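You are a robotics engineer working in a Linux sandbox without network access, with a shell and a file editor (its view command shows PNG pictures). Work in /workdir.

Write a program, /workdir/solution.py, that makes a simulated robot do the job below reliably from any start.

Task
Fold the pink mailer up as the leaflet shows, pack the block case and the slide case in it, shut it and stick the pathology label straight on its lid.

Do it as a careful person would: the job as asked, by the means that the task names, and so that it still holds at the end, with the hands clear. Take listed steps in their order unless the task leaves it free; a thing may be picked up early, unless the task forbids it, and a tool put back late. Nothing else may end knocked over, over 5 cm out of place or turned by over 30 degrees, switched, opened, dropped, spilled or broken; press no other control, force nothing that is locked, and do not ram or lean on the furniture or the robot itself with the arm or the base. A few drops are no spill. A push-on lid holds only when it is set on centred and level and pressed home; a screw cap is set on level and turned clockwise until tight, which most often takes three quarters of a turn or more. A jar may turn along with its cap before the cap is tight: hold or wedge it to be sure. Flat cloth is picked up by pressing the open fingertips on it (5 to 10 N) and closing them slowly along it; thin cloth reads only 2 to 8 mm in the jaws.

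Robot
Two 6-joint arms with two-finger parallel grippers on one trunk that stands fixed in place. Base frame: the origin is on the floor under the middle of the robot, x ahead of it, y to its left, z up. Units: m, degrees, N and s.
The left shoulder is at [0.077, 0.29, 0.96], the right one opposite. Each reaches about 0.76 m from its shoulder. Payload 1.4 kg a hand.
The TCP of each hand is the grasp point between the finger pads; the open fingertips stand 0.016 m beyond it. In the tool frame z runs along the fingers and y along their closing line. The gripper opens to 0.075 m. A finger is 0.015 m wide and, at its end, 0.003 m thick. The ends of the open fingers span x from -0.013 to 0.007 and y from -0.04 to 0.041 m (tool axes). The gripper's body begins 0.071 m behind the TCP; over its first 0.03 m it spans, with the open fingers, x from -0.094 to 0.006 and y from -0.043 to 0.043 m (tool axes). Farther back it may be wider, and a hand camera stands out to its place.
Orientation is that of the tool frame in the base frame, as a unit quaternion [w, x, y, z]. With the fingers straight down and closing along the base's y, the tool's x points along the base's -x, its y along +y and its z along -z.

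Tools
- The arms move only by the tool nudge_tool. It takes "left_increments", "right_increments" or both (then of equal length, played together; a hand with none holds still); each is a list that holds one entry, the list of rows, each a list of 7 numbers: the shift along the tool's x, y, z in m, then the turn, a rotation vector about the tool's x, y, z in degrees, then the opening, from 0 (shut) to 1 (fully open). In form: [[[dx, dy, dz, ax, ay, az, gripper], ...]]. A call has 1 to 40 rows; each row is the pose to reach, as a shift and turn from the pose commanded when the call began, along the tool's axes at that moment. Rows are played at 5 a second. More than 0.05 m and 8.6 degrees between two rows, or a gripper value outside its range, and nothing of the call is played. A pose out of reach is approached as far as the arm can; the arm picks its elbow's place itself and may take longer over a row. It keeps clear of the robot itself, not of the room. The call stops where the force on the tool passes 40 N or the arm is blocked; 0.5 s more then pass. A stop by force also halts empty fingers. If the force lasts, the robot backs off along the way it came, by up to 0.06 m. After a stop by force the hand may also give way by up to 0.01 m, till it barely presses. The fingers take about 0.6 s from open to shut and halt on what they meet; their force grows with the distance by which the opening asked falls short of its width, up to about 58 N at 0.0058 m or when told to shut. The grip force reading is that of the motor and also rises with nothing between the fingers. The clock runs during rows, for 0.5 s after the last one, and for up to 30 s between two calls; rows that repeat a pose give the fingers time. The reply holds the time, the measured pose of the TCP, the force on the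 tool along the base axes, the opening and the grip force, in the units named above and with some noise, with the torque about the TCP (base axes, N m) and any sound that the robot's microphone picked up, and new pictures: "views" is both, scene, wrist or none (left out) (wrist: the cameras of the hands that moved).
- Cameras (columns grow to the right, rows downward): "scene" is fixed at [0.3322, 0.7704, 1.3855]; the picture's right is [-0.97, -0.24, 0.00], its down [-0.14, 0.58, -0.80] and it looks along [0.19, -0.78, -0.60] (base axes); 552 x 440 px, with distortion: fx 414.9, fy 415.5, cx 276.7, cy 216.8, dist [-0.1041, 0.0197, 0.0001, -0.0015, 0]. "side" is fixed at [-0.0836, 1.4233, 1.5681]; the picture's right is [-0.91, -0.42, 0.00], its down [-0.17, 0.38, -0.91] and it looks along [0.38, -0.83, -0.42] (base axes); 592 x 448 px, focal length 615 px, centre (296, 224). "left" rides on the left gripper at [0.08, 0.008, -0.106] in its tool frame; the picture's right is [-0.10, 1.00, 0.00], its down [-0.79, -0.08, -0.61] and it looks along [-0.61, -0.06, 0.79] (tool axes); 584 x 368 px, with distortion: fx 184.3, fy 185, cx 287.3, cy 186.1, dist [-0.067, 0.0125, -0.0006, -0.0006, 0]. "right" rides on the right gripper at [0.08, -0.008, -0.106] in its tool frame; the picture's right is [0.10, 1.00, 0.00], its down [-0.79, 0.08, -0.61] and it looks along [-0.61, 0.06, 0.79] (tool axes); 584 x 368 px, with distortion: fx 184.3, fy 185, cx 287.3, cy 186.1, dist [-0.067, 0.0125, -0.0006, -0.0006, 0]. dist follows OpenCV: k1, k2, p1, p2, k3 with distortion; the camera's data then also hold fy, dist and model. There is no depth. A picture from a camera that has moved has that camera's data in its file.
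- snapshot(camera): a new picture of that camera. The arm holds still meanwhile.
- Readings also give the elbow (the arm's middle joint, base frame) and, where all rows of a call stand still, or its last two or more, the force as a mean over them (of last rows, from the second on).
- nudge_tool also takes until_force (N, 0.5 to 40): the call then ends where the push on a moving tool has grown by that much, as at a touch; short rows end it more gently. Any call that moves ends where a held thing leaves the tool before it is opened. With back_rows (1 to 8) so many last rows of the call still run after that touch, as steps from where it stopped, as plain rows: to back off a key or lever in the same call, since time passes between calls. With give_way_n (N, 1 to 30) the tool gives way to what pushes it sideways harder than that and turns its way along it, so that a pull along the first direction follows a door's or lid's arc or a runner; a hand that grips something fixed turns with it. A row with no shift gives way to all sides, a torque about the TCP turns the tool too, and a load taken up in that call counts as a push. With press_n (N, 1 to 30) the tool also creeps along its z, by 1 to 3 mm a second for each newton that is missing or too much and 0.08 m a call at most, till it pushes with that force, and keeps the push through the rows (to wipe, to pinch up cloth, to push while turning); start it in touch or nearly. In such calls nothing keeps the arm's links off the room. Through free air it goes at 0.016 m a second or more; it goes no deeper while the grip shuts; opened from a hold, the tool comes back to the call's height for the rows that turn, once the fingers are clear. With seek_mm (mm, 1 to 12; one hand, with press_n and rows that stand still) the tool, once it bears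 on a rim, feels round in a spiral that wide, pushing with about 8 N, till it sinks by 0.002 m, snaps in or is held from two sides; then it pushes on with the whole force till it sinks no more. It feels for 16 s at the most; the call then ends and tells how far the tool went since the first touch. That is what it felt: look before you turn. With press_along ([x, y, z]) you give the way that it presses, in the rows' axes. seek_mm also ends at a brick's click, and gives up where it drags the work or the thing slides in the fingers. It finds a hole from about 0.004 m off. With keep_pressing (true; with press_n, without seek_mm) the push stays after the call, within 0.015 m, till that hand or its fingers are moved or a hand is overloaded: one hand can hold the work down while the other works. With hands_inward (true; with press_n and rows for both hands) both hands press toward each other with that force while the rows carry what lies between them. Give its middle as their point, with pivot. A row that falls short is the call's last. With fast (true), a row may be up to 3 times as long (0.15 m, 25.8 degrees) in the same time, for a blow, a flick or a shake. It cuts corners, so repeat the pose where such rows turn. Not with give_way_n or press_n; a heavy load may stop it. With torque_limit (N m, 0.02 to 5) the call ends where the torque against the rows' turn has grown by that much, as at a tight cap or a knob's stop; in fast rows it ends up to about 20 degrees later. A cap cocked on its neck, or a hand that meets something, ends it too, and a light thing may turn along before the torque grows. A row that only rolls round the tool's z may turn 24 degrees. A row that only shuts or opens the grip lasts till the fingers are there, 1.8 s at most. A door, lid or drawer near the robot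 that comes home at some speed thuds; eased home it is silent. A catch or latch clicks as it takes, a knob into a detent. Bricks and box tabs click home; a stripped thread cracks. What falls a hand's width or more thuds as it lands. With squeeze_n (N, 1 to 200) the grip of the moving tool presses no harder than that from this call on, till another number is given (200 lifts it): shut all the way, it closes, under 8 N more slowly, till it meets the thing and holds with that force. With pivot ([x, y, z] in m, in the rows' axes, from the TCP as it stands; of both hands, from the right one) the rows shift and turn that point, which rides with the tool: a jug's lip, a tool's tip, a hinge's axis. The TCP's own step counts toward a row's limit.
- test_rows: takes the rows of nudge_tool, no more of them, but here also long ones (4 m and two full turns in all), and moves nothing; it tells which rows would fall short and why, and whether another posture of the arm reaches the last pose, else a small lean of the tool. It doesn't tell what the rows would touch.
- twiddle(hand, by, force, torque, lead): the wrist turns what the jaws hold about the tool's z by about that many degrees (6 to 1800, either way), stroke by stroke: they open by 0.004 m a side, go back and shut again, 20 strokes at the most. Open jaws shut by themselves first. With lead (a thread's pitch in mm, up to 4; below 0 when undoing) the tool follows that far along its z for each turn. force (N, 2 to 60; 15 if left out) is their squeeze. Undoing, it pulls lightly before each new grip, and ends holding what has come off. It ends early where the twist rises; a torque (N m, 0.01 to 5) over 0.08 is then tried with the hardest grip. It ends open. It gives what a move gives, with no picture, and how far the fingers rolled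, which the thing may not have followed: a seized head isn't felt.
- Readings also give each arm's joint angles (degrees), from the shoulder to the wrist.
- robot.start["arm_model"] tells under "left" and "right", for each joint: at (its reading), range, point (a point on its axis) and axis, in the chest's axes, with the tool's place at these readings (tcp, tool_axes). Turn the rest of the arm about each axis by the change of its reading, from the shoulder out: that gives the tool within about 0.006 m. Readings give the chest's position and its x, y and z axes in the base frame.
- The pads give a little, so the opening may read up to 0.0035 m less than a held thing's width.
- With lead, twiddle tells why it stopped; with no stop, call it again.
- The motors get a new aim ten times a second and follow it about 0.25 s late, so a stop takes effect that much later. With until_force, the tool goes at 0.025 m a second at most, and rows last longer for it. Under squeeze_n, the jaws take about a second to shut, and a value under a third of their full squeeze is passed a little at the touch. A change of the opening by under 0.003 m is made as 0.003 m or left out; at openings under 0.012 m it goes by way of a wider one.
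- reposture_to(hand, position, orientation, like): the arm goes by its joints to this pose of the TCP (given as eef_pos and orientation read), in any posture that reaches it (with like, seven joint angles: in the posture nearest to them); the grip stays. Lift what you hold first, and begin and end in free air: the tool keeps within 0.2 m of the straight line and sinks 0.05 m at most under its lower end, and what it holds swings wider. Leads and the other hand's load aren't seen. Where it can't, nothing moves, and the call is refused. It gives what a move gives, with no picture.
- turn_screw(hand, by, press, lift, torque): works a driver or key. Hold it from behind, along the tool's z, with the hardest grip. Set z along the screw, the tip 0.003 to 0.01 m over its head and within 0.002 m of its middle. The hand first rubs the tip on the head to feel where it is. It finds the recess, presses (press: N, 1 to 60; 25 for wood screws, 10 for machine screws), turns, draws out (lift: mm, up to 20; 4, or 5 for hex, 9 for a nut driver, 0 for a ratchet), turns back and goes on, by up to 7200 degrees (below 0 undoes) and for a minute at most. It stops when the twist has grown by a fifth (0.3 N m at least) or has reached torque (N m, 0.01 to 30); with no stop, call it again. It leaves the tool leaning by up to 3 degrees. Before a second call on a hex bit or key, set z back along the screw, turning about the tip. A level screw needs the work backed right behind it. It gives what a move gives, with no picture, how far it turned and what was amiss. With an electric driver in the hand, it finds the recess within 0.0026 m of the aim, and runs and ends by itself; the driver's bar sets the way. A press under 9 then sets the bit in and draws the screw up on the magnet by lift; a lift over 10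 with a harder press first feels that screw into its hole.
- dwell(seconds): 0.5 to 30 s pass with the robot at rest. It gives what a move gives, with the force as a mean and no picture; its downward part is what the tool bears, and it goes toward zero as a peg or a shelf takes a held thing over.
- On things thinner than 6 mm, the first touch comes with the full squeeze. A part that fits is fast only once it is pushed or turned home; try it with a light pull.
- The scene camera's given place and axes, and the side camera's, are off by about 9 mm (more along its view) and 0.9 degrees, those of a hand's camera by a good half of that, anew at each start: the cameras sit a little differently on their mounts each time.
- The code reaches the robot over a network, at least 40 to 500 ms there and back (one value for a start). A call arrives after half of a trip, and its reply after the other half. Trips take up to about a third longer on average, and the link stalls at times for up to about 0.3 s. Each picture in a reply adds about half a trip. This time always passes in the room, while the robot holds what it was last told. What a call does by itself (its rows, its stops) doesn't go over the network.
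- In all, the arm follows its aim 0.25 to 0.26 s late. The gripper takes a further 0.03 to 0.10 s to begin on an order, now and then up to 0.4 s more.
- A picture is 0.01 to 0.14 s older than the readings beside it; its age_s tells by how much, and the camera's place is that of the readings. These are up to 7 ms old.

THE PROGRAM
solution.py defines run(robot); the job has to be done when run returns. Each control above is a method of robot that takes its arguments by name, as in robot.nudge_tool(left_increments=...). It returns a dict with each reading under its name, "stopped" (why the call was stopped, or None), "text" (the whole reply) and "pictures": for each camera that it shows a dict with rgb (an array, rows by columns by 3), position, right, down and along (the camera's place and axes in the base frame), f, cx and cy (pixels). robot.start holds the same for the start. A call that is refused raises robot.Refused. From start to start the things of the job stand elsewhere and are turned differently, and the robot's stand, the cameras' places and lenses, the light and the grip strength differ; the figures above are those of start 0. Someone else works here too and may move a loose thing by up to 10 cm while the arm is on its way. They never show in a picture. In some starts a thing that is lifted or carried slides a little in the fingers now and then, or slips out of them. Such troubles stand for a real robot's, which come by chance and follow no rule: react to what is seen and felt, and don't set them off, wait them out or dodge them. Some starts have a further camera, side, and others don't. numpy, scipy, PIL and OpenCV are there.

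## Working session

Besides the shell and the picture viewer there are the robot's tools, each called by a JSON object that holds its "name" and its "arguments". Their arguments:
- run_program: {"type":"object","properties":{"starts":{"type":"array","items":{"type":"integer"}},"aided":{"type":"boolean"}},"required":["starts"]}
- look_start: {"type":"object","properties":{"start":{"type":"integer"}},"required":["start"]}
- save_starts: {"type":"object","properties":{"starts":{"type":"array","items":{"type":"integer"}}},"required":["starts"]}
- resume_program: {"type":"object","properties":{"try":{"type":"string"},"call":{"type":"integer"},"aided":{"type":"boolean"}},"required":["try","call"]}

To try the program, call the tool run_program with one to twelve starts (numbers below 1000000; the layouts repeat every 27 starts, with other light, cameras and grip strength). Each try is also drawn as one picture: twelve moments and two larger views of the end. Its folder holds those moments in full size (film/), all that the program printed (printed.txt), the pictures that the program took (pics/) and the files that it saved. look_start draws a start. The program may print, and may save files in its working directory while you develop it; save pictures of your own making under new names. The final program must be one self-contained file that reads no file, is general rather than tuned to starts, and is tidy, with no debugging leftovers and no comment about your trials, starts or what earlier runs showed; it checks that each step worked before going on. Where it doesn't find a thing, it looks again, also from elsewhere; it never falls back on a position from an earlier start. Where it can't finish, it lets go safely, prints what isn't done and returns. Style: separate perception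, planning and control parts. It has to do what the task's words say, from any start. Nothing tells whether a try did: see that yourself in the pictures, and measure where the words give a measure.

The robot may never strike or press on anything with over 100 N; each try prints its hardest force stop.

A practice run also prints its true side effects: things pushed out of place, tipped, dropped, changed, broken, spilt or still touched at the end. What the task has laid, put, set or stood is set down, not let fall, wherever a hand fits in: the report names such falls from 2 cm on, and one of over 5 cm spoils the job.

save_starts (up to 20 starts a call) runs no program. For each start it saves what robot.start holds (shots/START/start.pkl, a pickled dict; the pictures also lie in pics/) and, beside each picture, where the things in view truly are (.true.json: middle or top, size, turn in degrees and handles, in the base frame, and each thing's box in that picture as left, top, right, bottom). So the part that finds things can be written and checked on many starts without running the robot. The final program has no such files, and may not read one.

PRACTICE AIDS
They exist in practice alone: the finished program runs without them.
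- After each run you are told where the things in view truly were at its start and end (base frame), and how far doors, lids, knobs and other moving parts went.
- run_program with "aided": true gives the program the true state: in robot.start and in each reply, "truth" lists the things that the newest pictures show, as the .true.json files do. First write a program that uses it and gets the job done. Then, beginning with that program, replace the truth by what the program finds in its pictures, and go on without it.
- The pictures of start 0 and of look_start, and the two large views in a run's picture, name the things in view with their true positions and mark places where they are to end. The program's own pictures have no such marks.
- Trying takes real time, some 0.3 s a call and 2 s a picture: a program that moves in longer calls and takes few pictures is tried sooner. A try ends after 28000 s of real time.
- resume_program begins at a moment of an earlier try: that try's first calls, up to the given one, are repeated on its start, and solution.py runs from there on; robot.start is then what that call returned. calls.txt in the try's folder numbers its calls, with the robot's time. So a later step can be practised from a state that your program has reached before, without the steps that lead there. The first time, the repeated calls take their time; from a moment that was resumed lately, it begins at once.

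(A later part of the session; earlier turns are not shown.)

```bash
cd /workdir && cat src/f_skills.py
```

```text
# ----------------------------------------------------------------------------------------------
# Skills
# ----------------------------------------------------------------------------------------------

# Ways to hold a camera, each as (back, inward, spin), and for the survey with the fingertips' place.
SURVEY_VIEWS = (((0, 0, 0), (300, -130, 990)), ((15, 35, -55), (420, -70, 930)), ((10, 10, 90), (480, -250, 950)))
STUDY_VIEWS = (((0, 30, 0), (-30, -60, 70)), ((0, 10, 90), (0, -90, 70)), ((45, 10, 30), (-40, -40, 90)),
               ((15, 15, -60), (30, -110, 80)), ((10, 40, 60), (-30, -120, 100)))
LOW_VIEWS = ((15, 25, 20), (25, 35, 45), (5, 15, 0), (15, 45, 0), (30, 10, -20), (35, 45, 20))
SIDE_VIEWS = ((40, 35, 0), (30, 50, 30), (45, 15, 0), (55, 45, 0))
TOP_VIEWS = ((5, 10, 90), (12, 20, 70), (15, 0, 0), (20, 30, 45))


class Skills:
    """What the hands and cameras can do, and what is known of the things."""

    def __init__(self, robot):
        self.arms = Arms(robot)
        self.eyes = Eyes(self.arms)
        self.planner = Planner(self.arms)
        self.mailer = Mailer(flat_pose(450, 100, SQUARE, TABLE))
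        self.table = None
        self.things = {}

    def turned(self, rotation):
        return self.mailer.place[:3, :3] @ rotation

    def travel(self, hand, goal, gap, then=(), load=NO_LOAD):
        self.arms.move(**{hand: self.planner.route(hand, goal, gap, self.mailer, load) + [*then]})

    def park(self, hand):
        self.travel(hand, PARK[hand], self.arms[hand].gap)
        if self.arms[hand].adrift:
            self.arms.realign(hand)

    def make_way(self, hand, tool):
        """Park the other hand if it is idle and in the way of a pose."""
        other = self.planner.stance(OTHER[hand])
        if not other.force.any() and min(Stance(self.arms[hand], shifted(tool, rise * Z)).room_beside(other) for rise in (0, 40)) < 20:
            self.park(OTHER[hand])

    def let_up(self, hand):
        self.arms.move(hold=0, **{hand: [Way(force=NO_FORCE, rows=2), Way(shifted(self.arms[hand].goal, 25 * Z))]})

    def let_go(self, hand, gap, away=None):
        """Ease off, open the jaws and leave, along the fingers unless told otherwise."""
        goal = self.arms[hand].goal
        ends = (backed_off(goal, 45) if away is None else shifted(goal, away), shifted(goal, 30 * Z))
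        end = next((end for end in ends if joint_room(hand, end) > -3), goal)
        self.arms.move(hold=0, **{hand: [Way(force=NO_FORCE, rows=2), Way(gap=gap, rows=1), Way(rows=1), Way(end, step=14)]})

    def rise(self, hand, ways, height=30):
        """Play some ways and leave upward."""
        last = [self.arms[hand].goal, *(way.tool for way in ways if way.tool is not None)][-1]
        self.arms.move(hold=0, **{hand: [*ways, Way(shifted(last, height * Z), force=NO_FORCE)]})

    def withdraw(self):
        """Let go of whatever is touched and bring both hands to rest."""
        for hand, arm in self.arms.items():
            if arm.force.any() or self.mailer.distance(apply(arm.tool, hand_cloud(arm.width))) < 15:
                with suppress(Failure):
                    self.let_go(hand, max(arm.gap, 20))
        for hand in (*HANDS, HANDS[0]):
            with suppress(Failure):
                self.park(hand)

    def visit(self, hand, tools):
        """Bring a hand to each of some poses that it can get to."""
        for tool in tools:
            with suppress(Failure):
                if joint_room(hand, tool) > 3:
                    self.make_way(hand, tool)
                    if self.planner.room(Stance(self.arms[hand], tool, self.arms[hand].gap), self.mailer) > 8:
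                        self.travel(hand, tool, self.arms[hand].gap)
                        yield

    def pictures_from(self, views, origin):
        pictures = []
        for hand, sign in SIDES.items():
            tools = [reaching(facing(hand, *view), origin + np.multiply(tip, (1, sign, 1))) for view, tip in views]
            for _ in self.visit(hand, tools):
                pictures += self.eyes.take(hand)
            self.park(hand)
        return pictures

    def survey(self):
        """Find the blank, the free room on the table and the other things."""
        self.withdraw()
        for origin in ((0, 40, 0), (-30, 90, -30), (30, -20, 30)):
            pictures = self.pictures_from(SURVEY_VIEWS, np.array(origin))
            blank = self.eyes.calibrate(pictures, find_mailer(pictures, self.mailer, 280, 180))
            if blank:
                self.mailer, self.survey_pictures = blank, pictures
                return self.map_table()
        raise Failure('the mailer was not found')

    def map_table(self):
        self.table = Table(self.survey_pictures)
        for name in SIZES:
            self.note(name, find_thing(self.survey_pictures, name, self.mailer.place[2, 3] + HEIGHTS[name]))

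    def study(self):
        """Look at the blank closely from many sides, to learn where the fingertips truly are."""
        pictures = self.pictures_from(STUDY_VIEWS, self.mailer.place[:3, 3])
        blank = self.eyes.calibrate(pictures, self.mailer)
        if not blank:
            raise Failure('the pictures of the blank disagree')
        self.mailer = blank
        self.map_table()

    def note(self, name, place):
        if place is not None:
            self.things[name] = place
            self.planner.avoid(name, place)

    def glance(self, unsure=()):
        """See the mailer from where the hands are. Returns whether that worked."""
        seen = track_mailer(self.eyes.take(), self.mailer, unsure)
        self.mailer = seen or self.mailer
        return seen is not None

    def look(self, hand, expected=()):
        """See where the mailer stands and whether some creases are folded as expected."""
        self.mailer = self.mailer.folded(dict(expected))
        middle = np.mean([self.mailer.point(name, *PANELS[name].outline.mean(0)) for name in ('floor', *expected)], 0)
        views, distance = (SIDE_VIEWS, 310) if self.mailer.angles['back'] > 40 else (LOW_VIEWS, 240)
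        for looker in [hand] if self.arms[OTHER[hand]].force.any() else [hand, OTHER[hand]]:
            tools = [viewpoint(facing(looker, *view), middle, distance) for view in views]
            tools += [viewpoint(facing(looker, *view), middle + 30 * Z, 290) for view in LOW_VIEWS + TOP_VIEWS]
            for _ in islice(self.visit(looker, tools), 3):
                if self.glance(list(expected)):
                    return
        raise Failure('the mailer is not to be seen')

    def spot(self, name, hand='right'):
        """Look for a case or the label: from where the hand is, where it was, and then all about."""
        z = self.mailer.place[2, 3] + HEIGHTS[name]
        targets = [place[:3, 3] for key, place in self.things.items() if key == name]
        targets += [np.array([x, y, z]) for x, y in ((500, -200), (630, -230), (450, -50), (450, -340))]
        tools = [viewpoint(facing(hand, *view), target, 250) for view in ((20, 0, 0), (10, 10, 90)) for target in targets]
        for _ in chain([None], self.visit(hand, tools)):
            place = find_thing(self.eyes.take(hand), name, z)
            if place is not None:
                self.note(name, place)
                return place
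        raise Failure(f'the {name} was not found')

    def hover(self, name, above, gap, hand='right'):
        """Go to the pose that above gives for a thing's place, until the thing is seen to stay where it was."""
        place = self.things[name] if name in self.things else self.spot(name)
        for _ in range(3):
            self.travel(hand, above(place), gap)
            place = self.spot(name)
            if apart(above(place), self.arms[hand].tool)[0] < 14:
                return place
        raise Failure(f'the {name} does not stay in place')

    def fit_beside(self, hand, holders, touching, works, enough=14):
        """An option of the other hand's work, and a stance for this hand, that leave each other room.

        works gives the scenes of that work for each of its options."""
        stances = {option: [Stance(self.arms[OTHER[hand]], *scene.way[:3]) for scene in scenes]
                   for option, scenes in works.items()}

        def trial(option, holder):
            yield self.planner.room(holder, self.mailer, Stance(self.arms[OTHER[hand]], PARK[OTHER[hand]]), touching)
            for worker, (_, mailer, touched) in zip(stances[option], works[option]):
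                yield self.planner.room(worker, mailer, holder, touched)
                yield self.planner.room(holder, mailer, worker, touching)

        option, holder = self.planner.choose(product(works, holders), trial, enough)
        self.make_way(hand, holder.tool)
        return option, holder

    def approach(self, hand, tool, gap):
        """Bring a hand close to the mailer that nothing holds, and see that it still stands where it did."""
        self.travel(hand, tool, gap)
        seen = track_mailer(self.eyes.take(), self.mailer, ())
        doubt = (12 if self.mailer.angles['back'] > 70 else 7) + min(self.planner.caution, 7)
        if seen is not None and max(apart(seen.place, self.mailer.place)) > doubt:
            self.mailer = seen
            raise Failure('the mailer has moved')

    def hold_down(self, hand, spots, force, works, backs=(0, 15, -15), enough=14):
        """Press the mailer on the table with shut fingers. Returns an option of works that leaves room."""
        sign, arm = SIDES[hand], self.arms[hand]
        holders = [Stance(self.arms[hand], reaching(self.turned(aim(back, -sign * inward, sign * spin)),
                                         apply(self.mailer.place, (*spot, CARD))), 0.0, -force * Z)
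                   for spot, back, inward, spin in product(spots, backs, (30, 42, 18, 52), (0, 45, 90))]
        holders.sort(key=lambda holder: max(apart(arm.goal, holder.tool)) >= 8)
        option, holder = self.fit_beside(hand, holders, FLAT_HELD, works, enough)
        if arm.force.any():
            if max(apart(arm.goal, holder.tool)) < 8:
                self.arms.move(**{hand: [Way(force=holder.force, rows=2)]})
                return option
            self.let_up(hand)
        self.approach(hand, shifted(holder.tool, 18 * Z), 0.0)
        self.arms.move(**{hand: [Way(holder.tool, step=7), Way(force=holder.force, rows=3)]})
        return option

    def hold_floor(self, hand, force, works, enough=14):
        return self.hold_down(hand, [(x * SIDES[hand], 24) for x in (25, 50)], force, works, enough=enough)

    def hold_wall(self, hand, works):
        """Hold the box by its front wall. Returns an option of works that leaves room."""
        sign, arm = SIDES[hand], self.arms[hand]
        holders = [self.planner.stance(hand)] if arm.force.any() else [
            Stance(self.arms[hand], self.pinch_way(self.mailer, 'front', (x * sign, -104), aim(0, -sign * inward, spin * sign)).tool,
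                   0.0, -14 * Z) for x, inward, spin in product((42, 52), (30, 42, 18), (90, -90))]
        option, holder = self.fit_beside(hand, holders, ('front',), works)
        if not arm.force.any():
            self.approach(hand, shifted(holder.tool, 40 * Z), 26.0)
            self.arms.move(**{hand: [Way(holder.tool, step=10)]})
            self.arms.settle(hand)
            self.arms.move(**{hand: [Way(gap=0.0, rows=1), Way(rows=1), Way(force=holder.force, rows=2)]})
        return option

    def catch(self, hand, swing, push, angle):
        """Take a flat flap's edge on a finger's pad, from the table, and bend the flap up."""
        arm, length, line = self.arms[hand], swing.length, swing.outward + swing.skew
        self.travel(hand, swing.tool(length + 6, 18), swing.gap, then=[
            Way(swing.tool(length + 6, 5), step=8), Way(swing.tool(length + 6, 0), force=-3 * Z, rows=3)])
        swing.foot = swing.foot + swing.tip(arm.tool)[1] * Z
        force = -3 * Z - (push + 1) * line
        self.arms.move(**{hand: [Way(swing.tool(length, 0), force=-3 * Z - 2 * line, rows=3), Way(force=force, rows=3)]})
        for _ in range(2):
            if swing.tip(arm.tool)[0] > length + 1:
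                force = force + 1.5 * Z - line
                self.arms.move(**{hand: [Way(force=force, rows=3)]})
        for _ in range(2):
            if swing.tip(arm.tool)[1] > 1.3:
                force = force - 2.5 * Z
                self.arms.move(**{hand: [Way(force=force + push * line, rows=2), Way(force=force, rows=2)]})
        self.arms.move(**{hand: [swing.way(1, inward=push, load=0.3)._replace(rows=3),
                                 swing.way(6, inward=push)._replace(rows=3), swing.way(22, inward=push, step=4),
                                 swing.way((22 + angle) / 2, inward=push), swing.way(angle, inward=push)]})
        rest = rest_angle(angle)
        return [swing.way((angle + rest) / 2, inward=push / 2, load=0.5), swing.way(rest, load=0),
                Way(swing.tool(length + 6, length * sin(rest) + 2), step=9)]

    def pinch_way(self, mailer, name, spot, rotation, force=NO_FORCE, step=8):
        return Way(reaching(self.turned(rotation), mailer.point(name, *spot), PAD), 0.0, force, step)

    def bend(self, hand, swing, depth, angle, end, stride=22):
        """Follow a fold's arc, pushing the harder the more the finger lags. Returns the angle reached."""
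        arm, load = self.arms[hand], 1.0
        for _ in range(int((end - angle) / stride) + 3):
            target = min(angle + stride, end)
            self.arms.move(hold=0, **{hand: [swing.rolling(a, depth, load=load) for a in ((angle + target) / 2, target)]})
            lag = wrap(swing.bearing(arm.goal) - swing.bearing(arm.tool))
            angle, load = target - lag, np.clip(load + 0.02 * lag, 0.7, 2.6)
            if angle > end - 4:
                break
        return angle

    def push_over(self, hand, swings, hold, depth, angle, seconds):
        """Fold a raised flap to an angle, hold it there for a while, and see how far it springs back."""
        name, rest = swings[0].name, rest_angle(angle)
        start = self.mailer.angles[name]
        swing = hold(works={swing: [swing.scene(swing.rolling(a, depth), a) for a in (angle, (angle + start) / 2, start)]
                            for swing in swings})
        behind = shifted(swing.rolling(start, depth).tool, 12 * swing.outward)
        self.travel(hand, backed_off(behind, depth + 15), 0.0, then=[
            Way(behind, step=10), swing.rolling(start, depth, load=0), swing.rolling(start + 15, depth, load=0.6)])
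        self.bend(hand, swing, depth, start + 15, angle)
        self.arms.wait(seconds)
        back = [swing.rolling(a, depth, step=10, load=load)
                for a, load in zip(np.linspace(angle, rest - 6, 4)[1:], (0.6, 0.2, 0))]
        self.arms.move(**{hand: back + [Way(backed_off(back[-1].tool, 35), force=NO_FORCE)]})
        self.look(hand, {name: rest + 8})

    def follow(self, hand, ways, axes=(1, 1, 1)):
        """Play a path way by way, and after each make up for the force that was misjudged along some axes."""
        arm, extra = self.arms[hand], NO_FORCE
        for way in ways:
            self.arms.move(hold=0, **{hand: [way._replace(force=way.force + extra)]})
            extra = np.clip(extra + 0.5 * TIP_STIFFNESS * (apply(arm.goal, TIP) - apply(arm.tool, TIP)) * axes, -4, 4)
```

```bash
cd /workdir && cat src/d_see.py
```

```text
# ----------------------------------------------------------------------------------------------
# Perception
# ----------------------------------------------------------------------------------------------

CANVAS = np.array([640, 400])
CONTRAST = np.array([[1 / 3, 1.5, 0], [1 / 3, -1.5, -1], [1 / 3, 0, 1]], np.float32)
TABLE_COLOUR = np.array([172, 186, 176])
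OFFSET_SPREAD = np.array([0.6, 0.6, 0.8, 2.5, 2.5, 2.5])
MOUNT_SPREAD = np.array([4, 4, 4, 0.35, 0.35, 0.35])
JOINT_SLACK = np.array([0.08, 0.1, 0.1, 0.15, 0.15, 0.15])
CLEARLY = 0.45
CELL = 2.0
GRID = np.dstack(np.meshgrid(np.arange(150, 880, CELL), np.arange(-520, 660, CELL), indexing='ij'))

# A flat piece of a thing: its pose, its shape and which of its edge points can be told in a picture.
Face = namedtuple('Face', 'frame sheet shown')
# Points of a thing's edges (by face, and in that face's frame) and where a picture shows them.
Edges = namedtuple('Edges', 'faces points pixels normals weights')


def ramp(values, low, high):
    return np.clip((values - low) / (high - low), 0, 1)


def tints(rgb):
    """Brightness, and how much redder and bluer than green."""
    red, green, blue = np.moveaxis(rgb, -1, 0)
    return rgb.mean(-1), (red - green) / (red + green + 10), (blue - green) / (blue + green + 10)


def pink(rgb):
    _, red, blue = tints(rgb)
    return ramp(red, 0.05, 0.1) * ramp(blue, -0.2, -0.1)


def yellow(rgb):
    _, red, blue = tints(rgb)
    return ramp(red, -0.04, 0.02) * ramp(blue, -0.15, -0.35)


def green(rgb):
    _, red, blue = tints(rgb)
    return ramp(np.maximum(red, blue), -0.05, -0.085)


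def white(rgb):
    brightness, red, blue = tints(rgb)
    return ramp(brightness, 90, 130) * ramp(red, 0.1, 0.06) * ramp(red, -0.025, -0.01) * ramp(blue, -0.2, -0.1)


def table_top(rgb):
    brightness, red, blue = tints(rgb)
    return (brightness > 80) & (-0.08 < red) & (red + blue < -0.032) & (-0.08 < blue) & (blue < 0) & (red < -0.012)


COLOURS = {'block case': yellow, 'slide case': green, 'label': white}


class Sheet:
    """A polygon with points along its edges and all over it."""

    def __init__(self, outline, thickness=0.0):
        self.thickness, self.low = thickness, outline.min(0)
        self.mask = np.zeros(np.ceil(2 * np.ptp(outline, axis=0)[::-1]).astype(int), np.uint8)
        cv2.fillPoly(self.mask, [np.round(2 * (outline - self.low)).astype(np.int32)], 1)
        points, normals = [], []
        for start, end in zip(outline, np.roll(outline, -1, 0)):
            count = int(np.linalg.norm(end - start) / 4)
            points += list(np.linspace(start, end, count + 1)[1:-1])
            normals += [unit((end - start)[::-1] * (1, -1))] * max(count - 1, 0)
        self.points, self.normals = np.array(points), np.array(normals)
        self.normals[outline_distance(outline, self.points + 0.2 * self.normals) < 0] *= -1
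        spots = self.low + np.ptp(outline, axis=0) * np.random.default_rng(0).random((self.mask.size // 400, 2))
        self.spots = spots[self.covers(spots)]

    def covers(self, spots):
        cells = np.floor(2 * (spots - self.low))
        within = (cells >= 0).all(1) & (cells < self.mask.shape[::-1]).all(1)
        within[within] = self.mask[tuple(cells[within].astype(int).T[::-1])]
        return within


def rectangle(length, width):
    return Sheet(np.array([(-1, -1), (1, -1), (1, 1), (-1, 1)]) * (length, width) / 2)


SHEETS = {name: Sheet(panel.outline, CARD) for name, panel in PANELS.items()}
CREASE_POINTS = {name: {crease: SHEETS[PANELS[crease].parent if crease == name else crease].covers(
    sheet.points + sheet.normals) for crease in CREASES if name in (crease, PANELS[crease].parent)}
    for name, sheet in SHEETS.items()}



def mailer_faces(mailer, skip=()):
    """A crease shows only where it is folded, and less exactly than a cut edge."""
    faces = []
    for name, frame in mailer.frames().items():
        shown = np.full(len(SHEETS[name].points), float(name not in skip))
        for crease, points in CREASE_POINTS[name].items():
            shown[points] *= 0.4 * (abs(mailer.angles[crease]) > 35)
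        faces.append(Face(frame, SHEETS[name], shown))
    return faces


def block_faces(length, width, height):
    parts = [(pose(position=height * Z), rectangle(length, width), 1)]
    if height:
        parts += [(np.eye(4), rectangle(length, width), 0)]
        for sign in (-1, 1):
            parts += [(pose(turn(X, 90), (0, sign * width / 2, height / 2)), rectangle(length, height), 1),
                      (pose(turn(Y, 90), (sign * length / 2, 0, height / 2)), rectangle(height, width), 1)]
    return [Face(frame, sheet, np.full(len(sheet.points), shown)) for frame, sheet, shown in parts]


THING_FACES = {name: block_faces(*size) for name, size in SIZES.items()}


def thing_faces(name, place):
    return [face._replace(frame=place @ face.frame) for face in THING_FACES[name]]


def first_hits(faces, eye, rays):
    """After how many of its lengths each ray meets a face."""
    nearest = np.full(len(rays), np.inf)
    for frame, sheet, _ in faces:
        start, directions = (eye - frame[:3, 3]) @ frame[:3, :3], rays @ frame[:3, :3]
        along = (sheet.thickness / 2 - start[2]) / (directions[:, 2] + 1e-12)
        met = (along > 0) & (along < nearest) & sheet.covers(start[:2] + along[:, None] * directions[:, :2])
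        nearest[met] = along[met]
    return nearest


def camera_pose(data):
    return pose(Rotation.from_matrix(np.column_stack([data['right'], data['down'], data['along']])).as_matrix(),
                np.multiply(data['position'], 1000))


class Camera:
    """A hand's camera: its lens, its colour cast and its place on the hand."""

    def __init__(self, arm, reply):
        data = reply['pictures'][arm.hand]
        self.arm, self.focal = arm, data['f']
        self.given = inverse(read_tool(reply, arm.hand)) @ camera_pose(data)
        self.error = np.zeros(6)
        lens = np.array([[data['f'], 0, data['cx'] - 0.5], [0, data.get('fy', data['f']), data['cy'] - 0.5], [0, 0, 1]])
        plain = np.array([[self.focal, 0, CANVAS[0] / 2], [0, self.focal, CANVAS[1] / 2], [0, 0, 1]])
        self.maps = cv2.initUndistortRectifyMap(lens, np.array(data.get('dist', np.zeros(5)), float), None, plain,
                                                tuple(map(int, CANVAS)), cv2.CV_32FC1)
        self.outside = self.straighten(np.ones(data['rgb'].shape[:2])) < 0.99
        self.gains = None

    def balanced(self, rgb, eye):
        """A picture freed of the cast that the table shows in the camera's first picture."""
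        if self.gains is None:
            pixels = self.project(eye, np.array(list(product(range(300, 700, 8), range(-350, 400, 8), [TABLE]))))
            colours = rgb[tuple(pixels[((pixels >= 0) & (pixels < CANVAS)).all(1)].astype(int).T[::-1])]
            colours = colours[colours.mean(1) > 0.75 * np.percentile(colours.mean(1), 90)]
            red = tints(colours)[1]
            self.gains = np.float32(TABLE_COLOUR / np.median(colours[red < np.percentile(red, 10) + 0.05], 0))
        return rgb * self.gains

    def straighten(self, image):
        return cv2.remap(np.asarray(image, np.float32), *self.maps, cv2.INTER_LINEAR)

    def project(self, eye, points):
        """Pixels of points, for a pose of the camera. Points behind it land far outside the picture."""
        local = (points - eye[:3, 3]) @ eye[:3, :3]
        return np.where(local[..., 2:] > 10, self.focal * local[..., :2] / np.maximum(local[..., 2:], 10) + CANVAS / 2, -999)


class Picture:
    """A picture without distortion or colour cast, and the arm's posture in which it was taken."""

    def __init__(self, camera, data, arms):
        arm = camera.arm
        self.camera, self.hand = camera, arm.hand
        self.joints = solve(arm.hand, camera_pose(data) @ inverse(camera.given))
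        self.jitter = np.zeros(6)
        self.rgb = camera.balanced(cv2.GaussianBlur(camera.straighten(data['rgb']), (0, 0), 0.6), self.eye())
        self.soft = cv2.GaussianBlur(self.rgb, (0, 0), 1.2)
        points = np.vstack([apply(each.tool, hand_cloud(each.width)) for each in arms.values()])
        depths = (points - self.eye()[:3, 3]) @ self.eye()[:3, 2]
        hands = np.zeros(CANVAS[::-1], np.uint8)
        for pixel, depth in zip(camera.project(self.eye(), points).astype(int), depths):
            if depth > 30:
                cv2.circle(hands, tuple(map(int, pixel)), int(camera.focal * (8 if camera.error.any() else 16) / depth), 1, -1)
        brightness, red, blue = tints(self.soft)
        hands &= (brightness < 110) & (abs(red) < 0.085) & (abs(blue) < 0.06)
        hands = cv2.morphologyEx(hands, cv2.MORPH_OPEN, np.ones((3, 3)))
        self.blocked = cv2.dilate(hands | camera.outside, np.ones((7, 7)), borderValue=1).astype(np.float32)

    def eye(self, jitter=None, offsets=None, error=None):
        """The camera's true pose, as far as it is known."""
        camera = self.camera
        joints = self.joints + (self.jitter if jitter is None else jitter)
        joints = joints + (camera.arm.offsets if offsets is None else offsets)
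        return forward(self.hand, joints) @ camera.given @ from_twist(camera.error if error is None else error)

    def sample(self, image, pixels, border=0):
        flat = np.reshape(pixels, (len(pixels), -1, 2)).astype(np.float32)
        values = cv2.remap(image, flat, None, cv2.INTER_LINEAR, borderValue=border)
        return values.reshape(*pixels.shape[:-1], *image.shape[2:])

    def plan_view(self, colour, z):
        """Which cells of the grid have a colour, if all that is seen lay at one height."""
        pixels = self.camera.project(self.eye(), np.dstack([GRID, np.full(GRID.shape[:2], z)]))
        return np.uint8(self.sample(np.float32(colour(self.soft) * (1 - self.blocked)), pixels) > 0.5)

    def expected_edges(self, faces):
        """The edge points of a thing that nothing hides, and which of them lie on its outline."""
        eye, parts = self.eye(), []
        for index, (frame, sheet, shown) in enumerate(faces):
            local = apply(inverse(frame), eye[:3, 3])
            points = np.c_[sheet.points, np.full(len(shown), sheet.thickness * (local[2] > 0))]
            facing = ramp(abs(unit(local - points)[:, 2]), 0.08, 0.25)
            outward = np.c_[sheet.normals, np.zeros(len(shown))] @ frame[:3, :3].T
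            parts.append((np.full(len(shown), index), points, apply(frame, points), outward,
                          np.cross(frame[:3, 2], outward), shown * facing))
        indices, points, places, outward, along, weights = map(np.concatenate, zip(*parts))
        pixels = self.camera.project(eye, places)
        along = self.camera.project(eye, places + along) - pixels
        normals = unit(along[:, ::-1] * (1, -1))
        normals *= np.sign(((self.camera.project(eye, places + outward) - pixels) * normals).sum(1))[:, None]
        weights = weights * np.minimum(np.linalg.norm(along, axis=1), 1)
        rays = places - outward - eye[:3, 3]
        seen = (weights > 0) & (self.sample(self.blocked, pixels, 1) < 0.5)
        seen[seen] = (1 - first_hits(faces, eye[:3, 3], rays[seen])) * np.linalg.norm(rays[seen], axis=1) < 2.5
        outermost = np.isinf(self.depths(faces, (pixels + 5 * normals)[seen]))
        return Edges(indices[seen], points[seen], pixels[seen], normals[seen], weights[seen]), outermost

    def depths(self, faces, pixels):
        """How far ahead of the camera a thing is at some pixels."""
        eye = self.eye()
        rays = np.c_[(pixels - CANVAS / 2) / self.camera.focal, np.ones(len(pixels))]
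        return first_hits(faces, eye[:3, 3], rays @ eye[:3, :3].T)

    def find_edges(self, faces, colour, radius):
        """Move each expected edge point to the best step nearby that has the thing's colour on its inner side.

        Returns the edges and how well each is borne out."""
        edges, outermost = self.expected_edges(faces)
        if not len(edges.faces):
            return edges, edges.weights
        offsets = np.arange(-radius - 2.5, radius + 2.6, 0.5)
        lines = edges.pixels[:, None] + offsets[:, None] * edges.normals[:, None]
        along = edges.normals[:, None, ::-1] * (1.5, -1.5)
        profiles = sum(self.sample(self.rgb, lines + side * along) for side in (-1, 0, 1)) / 3
        steps = np.linalg.norm((profiles[:, 6:-2] - profiles[:, 2:-6]) @ CONTRAST, axis=2)
        before, step, after = steps[:, :-2], steps[:, 1:-1], steps[:, 2:]
        coloured, offsets = colour(profiles), offsets[5:-5]
        support = (ramp(step / (profiles[:, 1:-9].mean(2) + 20), 0.025, 0.12) * (step >= before) * (step > after)
                   * coloured[:, 1:-9] * (1 - 0.9 * outermost[:, None] * coloured[:, 10:])
                   * (1 - self.sample(self.blocked, lines, 1)[:, 5:-5]))
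        merit = support * np.exp(-0.7 * (offsets / radius) ** 2) * step ** 0.15
        best = np.arange(len(merit)), merit.argmax(1)
        shift = offsets[best[1]] + np.clip(((after - before) / (8 * step - 4 * (before + after) + 1e-6))[best], -0.3, 0.3)
        return edges._replace(pixels=edges.pixels + shift[:, None] * edges.normals), support[best]

    def misses(self, edges, faces, eye):
        """By how many pixels a thing's edges miss those found."""
        frames = np.array([face.frame for face in faces])[edges.faces]
        places = np.einsum('nij,nj->ni', frames[:, :3, :3], edges.points) + frames[:, :3, 3]
        return ((self.camera.project(eye, places) - edges.pixels) * edges.normals).sum(1)

    def agreement(self, faces, colour):
        """A score of how well a thing's edges and outline fit the picture."""
        edges, support = self.find_edges(faces, colour, 1.5)
        pixels = 5 * np.argwhere(self.blocked[::5, ::5] < 0.5)[:, ::-1]
        columns, rows = pixels[np.isfinite(self.depths(faces, pixels))].T
        return edges.weights @ (support - 0.45) + 0.5 * (colour(self.soft[rows, columns]) - 0.5).sum()


def descend(misses, weights, values, spread, scale, steps=2):
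    """Robust least squares, with each value held toward zero by its spread."""
    for _ in range(steps):
        errors = misses(values)
        slopes = np.array([misses(values + 0.01 * row) - errors for row in np.eye(len(values))]).T / 0.01
        change = np.zeros(len(values))
        for _ in range(4):
            trust = weights / (1 + ((errors + slopes @ change) / scale) ** 2)
            information = slopes.T @ (slopes * trust[:, None]) + np.diag(spread ** -2.0)
            change = -np.linalg.solve(information, slopes.T @ (trust * errors) + values / spread ** 2)
        values = values + change
    return values


Fit = namedtuple('Fit', 'values support edges')
Sighting = namedtuple('Sighting', 'place support')


def fit(pictures, make, spread, colour, radii, slack=0.0):
    """Fit a thing's edges to pictures. make gives its faces for some values near zero."""
    count = len(spread)
    spread = np.r_[spread, np.tile(JOINT_SLACK + slack, len(pictures))]
    values = np.r_[np.zeros(count), np.ravel([picture.jitter for picture in pictures])]

    def misses(values):
        faces, jitters = make(values[:count]), values[count:].reshape(-1, 6)
        return np.concatenate([picture.misses(each, faces, picture.eye(jitter))
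                               for picture, each, jitter in zip(pictures, edges, jitters)])

    for radius in radii:
        faces = make(values[:count])
        edges, supports = zip(*(picture.find_edges(faces, colour, radius) for picture in pictures))
        expected = sum(each.weights.sum() for each in edges)
        edges = [each._replace(weights=each.weights * support) for each, support in zip(edges, supports)]
        weights = np.concatenate([each.weights for each in edges])
        values = descend(misses, weights, values, spread, 0.3 + radius / 5, 1)
        for picture, jitter in zip(pictures, values[count:].reshape(-1, 6)):
            picture.jitter = jitter
    return Fit(values[:count], weights @ (abs(misses(values)) < 1.2) / (expected + 10), edges)


def moved(place, values):
    """A pose shifted by the first three values, then turned about the vertical by the fourth."""
    return pose(turn(Z, values[3]) @ place[:3, :3], place[:3, 3] + values[:3])


def find_mailer(pictures, mailer, reach, swing):
    """Search roughly for the mailer, within a distance and a turn of where it was."""
    points = np.vstack([apply(frame, np.pad(sheet.spots, ((0, 0), (0, 1))))
                        for frame, sheet, _ in mailer_faces(Mailer(pose(), mailer.angles))])
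    points = points[np.linspace(0, len(points) - 1, 400).astype(int)]
    images = [(2 * cv2.GaussianBlur(pink(picture.soft), (0, 0), 1.5) - 1) * (1 - picture.blocked) for picture in pictures]
    place = mailer.place
    for step, turn_step in ((reach / 14, swing / 15 + 2), (reach / 60, swing / 60 + 0.5)):
        shifts = np.arange(-reach, reach + step / 2, step)
        places = np.float32(place[:3, 3] + list(product(shifts, shifts, [0])))
        yaws = yaw_of(place) + np.arange(-swing, swing + turn_step / 2, turn_step)
        scores = np.array([sum(picture.sample(image, picture.camera.project(
            np.float32(picture.eye()), places[:, None] + np.float32(points @ turn(Z, yaw).T))).sum(1)
            for picture, image in zip(pictures, images)) for yaw in yaws])
        row, column = np.unravel_index(scores.argmax(), scores.shape)
        place, reach, swing = pose(turn(Z, yaws[row]), places[column]), 2 * step, turn_step
    return Mailer(place, mailer.angles)


def fit_mailer(pictures, mailer, spreads, radii, skip=(), slack=0.0):
    """Fit the mailer's place, and the creases for which a spread is given."""
    def changed(values):
        angles = {name: mailer.angles[name] + value for name, value in zip(spreads, values[4:])}
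        return Mailer(moved(mailer.place, values * (np.arange(len(values)) != 2)), {**mailer.angles, **angles})

    result = fit(pictures, lambda values: mailer_faces(changed(values), skip),
                 [15, 15, 1, 5, *spreads.values()], pink, radii, slack)
    return changed(result.values), result


def track_mailer(pictures, mailer, unsure):
    """The mailer as the pictures show it, or None. The unsure creases may be folded anyhow."""
    def score(guess):
        return (sum(picture.agreement(mailer_faces(guess), pink) for picture in pictures)
                - sum(abs(guess.angles[name] - mailer.angles[name]) for name in unsure) / 20)

    loose = set(unsure)
    for name in CREASES:
        if PANELS[name].parent in loose:
            loose.add(name)
    locked = {f'{side} {part}' for side in SIDES if mailer.angles[f'{side} inner'] > 80
              for part in ('outer', 'top', 'inner', 'front ear', 'back ear')} - loose
    spreads = {name: 6 if name in loose else 3 if abs(angle) > 8 else 1 for name, angle in mailer.angles.items() if name not in locked}
    for searched in (False, True):
        seen = find_mailer(pictures, mailer, 130, 45) if searched else mailer
        seen, _ = fit_mailer(pictures, seen, {}, (14, 10, 7, 5, 3, 2), loose)
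        for name in unsure:
            seen = max((seen.folded({name: angle}) for angle in np.arange(-12, 132, 4.0)), key=score)
        seen = max(seen, seen.folded(dict.fromkeys(unsure, 90)), key=score) if len(unsure) > 1 else seen
        seen, result = fit_mailer(pictures, seen, spreads, (5, 4, 3, 2, 2))
        if result.support > 0.45:
            return seen
        for picture in pictures:
            picture.jitter = np.zeros(6)
    return None


def fit_thing(pictures, name, place, tilt=0.1):
    """A case's or the label's pose near a rough one, and how well the pictures bear it out."""
    def changed(values):
        return moved(place, values) @ from_twist(np.r_[0, 0, 0, values[4:], 0])

    def colour(rgb):
        return np.maximum(COLOURS[name](rgb), white(rgb))

    result = fit(pictures, lambda values: thing_faces(name, changed(values)), (12, 12, 3, 8, tilt, tilt), colour, (9, 7, 5, 3, 2, 2))
    for picture in pictures:
        picture.jitter = np.zeros(6)
    return Sighting(changed(result.values), result.support)


def patches(mask):
    """The outlines of a plan view's parts: of the broad ones, of those with wide gaps, and of thin frames."""
    for closed, opened in ((5, 9), (33, 9), (9, 3)):
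        solid = cv2.morphologyEx(mask, cv2.MORPH_CLOSE, np.ones((closed, closed)))
        solid = cv2.morphologyEx(solid, cv2.MORPH_OPEN, cv2.getStructuringElement(cv2.MORPH_ELLIPSE, (opened, opened)))
        for contour in cv2.findContours(solid, cv2.RETR_EXTERNAL, cv2.CHAIN_APPROX_SIMPLE)[0]:
            yield GRID[0, 0] + CELL * contour[:, 0, ::-1]


def enclosure(outline, z):
    """The pose, length and width of the tightest rectangle round an outline."""
    def turned(yaw):
        return outline @ turn(Z, yaw)[:2, :2]

    yaw = min(range(-90, 90), key=lambda yaw: np.ptp(turned(yaw), axis=0) @ (1, 1.02))
    middle = turn(Z, yaw)[:2, :2] @ (turned(yaw).min(0) + turned(yaw).max(0)) / 2
    return flat_pose(*middle, yaw, z), np.ptp(turned(yaw), axis=0)


def find_thing(pictures, name, z):
    """A case's or the label's pose, wherever it lies at about some height, or None.

    A case that does not lie flat may lie on its side or aslant."""
    length, width, height = SIZES[name]
    flat, tipped = (np.eye(4), width, height), (pose(turn(X, 90), (0, height / 2, width / 2)), height, width)
    for (rest, broad, tall), tilt in [(flat, 0.1), (tipped, 0.1), (flat, 6)][:3 if name in CASES else 1]:
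        guesses = []
        for picture in pictures:
            for outline in patches(picture.plan_view(COLOURS[name], z + tall / 2)):
                place, extent = enclosure(outline, z)
                guesses += [(abs(extent[::order] - (length, broad)).sum(), picture,
                             flat_pose(*place[:2, 3], wrap(yaw_of(place) + spin + 90, 180) - 90, z) @ rest)
                            for order, spin in ((1, 0), (-1, 90))]
        guesses = sorted((guess for guess in guesses if guess[0] < 24 + 1.5 * tall), key=lambda guess: guess[0])
        best = max((fit_thing([picture], name, place, tilt) for _, picture, place in guesses[:10]),
                   key=lambda sighting: sighting.support, default=Sighting(None, 0))
        if best.support > CLEARLY:
            return best.place
    return None


def lies_in(picture, name, mailer):
    """Whether a picture shows a case on the box's floor."""
    z = mailer.place[2, 3] + SIZES[name][2]
    spots = GRID[picture.plan_view(COLOURS[name], z) > 0]
    local = apply(inverse(mailer.place), np.pad(spots, ((0, 0), (0, 1))))
    return (abs(local[:, :2]) < (78, 52)).all(1).sum() * CELL ** 2 > 250


class Table:
    """The table's near edge and the free room on its top."""

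    def __init__(self, pictures):
        bare, card, other = (np.max([picture.plan_view(colour, TABLE) for picture in pictures], 0)
                             for colour in (table_top, pink, lambda rgb: ~table_top(rgb)))
        first = cv2.morphologyEx(bare & (1 - other), cv2.MORPH_OPEN, np.ones((7, 7))).argmax(0)
        columns = np.arange(len(first))
        edge = GRID[first, columns][(first > 0) & (card[first - 5, columns] == 0)][::4]
        self.slant, self.near = siegelslopes(*edge.T)
        free = cv2.morphologyEx(bare | card | (self.inside(GRID) < 12), cv2.MORPH_CLOSE, np.ones((7, 7)))
        free = cv2.morphologyEx(free, cv2.MORPH_OPEN, np.ones((25, 25)))
        free[GRID[..., 0] < 170] = 0
        self.distances = CELL * (distance_transform_edt(free) - distance_transform_edt(1 - free))

    def inside(self, points):
        return points[..., 0] - self.near - self.slant * points[..., 1]

    def clearance(self, points):
        cells = np.clip(((points[..., :2] - GRID[0, 0]) / CELL).astype(int), 0, np.subtract(GRID.shape[:2], 1))
        return self.distances[cells[..., 0], cells[..., 1]]


class Eyes(dict):
    """Both cameras, and what is learnt about the arms from their pictures."""

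    def __init__(self, arms):
        super().__init__({hand: Camera(arms[hand], arms.robot.start) for hand in HANDS})
        self.arms = arms
        self.series, self.touches = [], []

    def take(self, *hands):
        """Pictures from some hands, or else from those that bear no load and so stand where they read."""
        hands = hands or [hand for hand in HANDS if not self.arms[hand].force.any()]
        return [Picture(self[hand], self.arms.snapshot(hand), self.arms) for hand in hands]

    def note_touch(self, hand):
        """The shut fingers now press lightly on the flat blank."""
        self.touches.append((hand, self.arms[hand].joints))

    def calibrate(self, pictures, blank):
        """Learn the joints' offsets and the cameras' seats from one more series of pictures of the
        resting blank. Returns the blank, or None if the pictures contradict each other."""
        sightings, places = [], []
        for picture in pictures:
            seen, result = fit_mailer([picture], find_mailer([picture], blank, 56, 12), {},
                                      (24, 18, 14, 10, 7, 4, 3, 2), slack=OFFSET_SPREAD)
            picture.jitter = np.zeros(6)
            if result.support > 0.55:
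                sightings.append((picture, result.edges[0]))
                places.append(seen.place)
        if {picture.hand for picture, _ in sightings} != set(HANDS):
            return None
        series = self.series + [(places[0], sightings)]
        shots = [(index, *shot) for index, (_, sightings) in enumerate(series) for shot in sightings]
        spread = np.r_[np.tile(np.r_[OFFSET_SPREAD, MOUNT_SPREAD], 2), 2, np.tile((100, 100, 30), len(series)),
                       np.tile(JOINT_SLACK, len(shots))]
        tips = hand_cloud(0.0)[hand_cloud(0.0)[:, 2] == TIP[2]]

        def unpack(values):
            arms, rise, blanks, jitters = np.split(values, (24, 25, 25 + 3 * len(series)))
            return (dict(zip(HANDS, arms.reshape(2, 2, 6))), jitters.reshape(-1, 6), [
                flat_pose(*place[:2, 3] + shift[:2], yaw_of(place) + shift[2], TABLE + rise[0])
                for (place, _), shift in zip(series, blanks.reshape(-1, 3))])

        def misses(values):
            arms, jitters, blanks = unpack(values)
            heights = [apply(forward(hand, joints + arms[hand][0]), tips)[:, 2].min() for hand, joints in self.touches]
            return np.concatenate([0.3 * (np.array(heights) + 1 - CARD - blanks[0][2, 3])] + [
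                picture.misses(edges, [Face(blanks[index], None, None)] * len(PANELS), picture.eye(jitter, *arms[picture.hand]))
                for (index, picture, edges), jitter in zip(shots, jitters)])

        values = np.zeros(len(spread))
        weights = np.concatenate([np.full(len(self.touches), 15), *(edges.weights for _, _, edges in shots)])
        for scale in (50, 3, 0.7):
            values = descend(misses, weights, values, spread, scale)
        arms, jitters, blanks = unpack(values)
        if abs(jitters / JOINT_SLACK).max() > 6:
            return None
        self.series = series
        for hand, camera in self.items():
            camera.arm.correct(arms[hand][0])
            camera.error = arms[hand][1]
        for (_, picture, _), jitter in zip(shots, jitters):
            picture.jitter = jitter
        return Mailer(blanks[-1])
```

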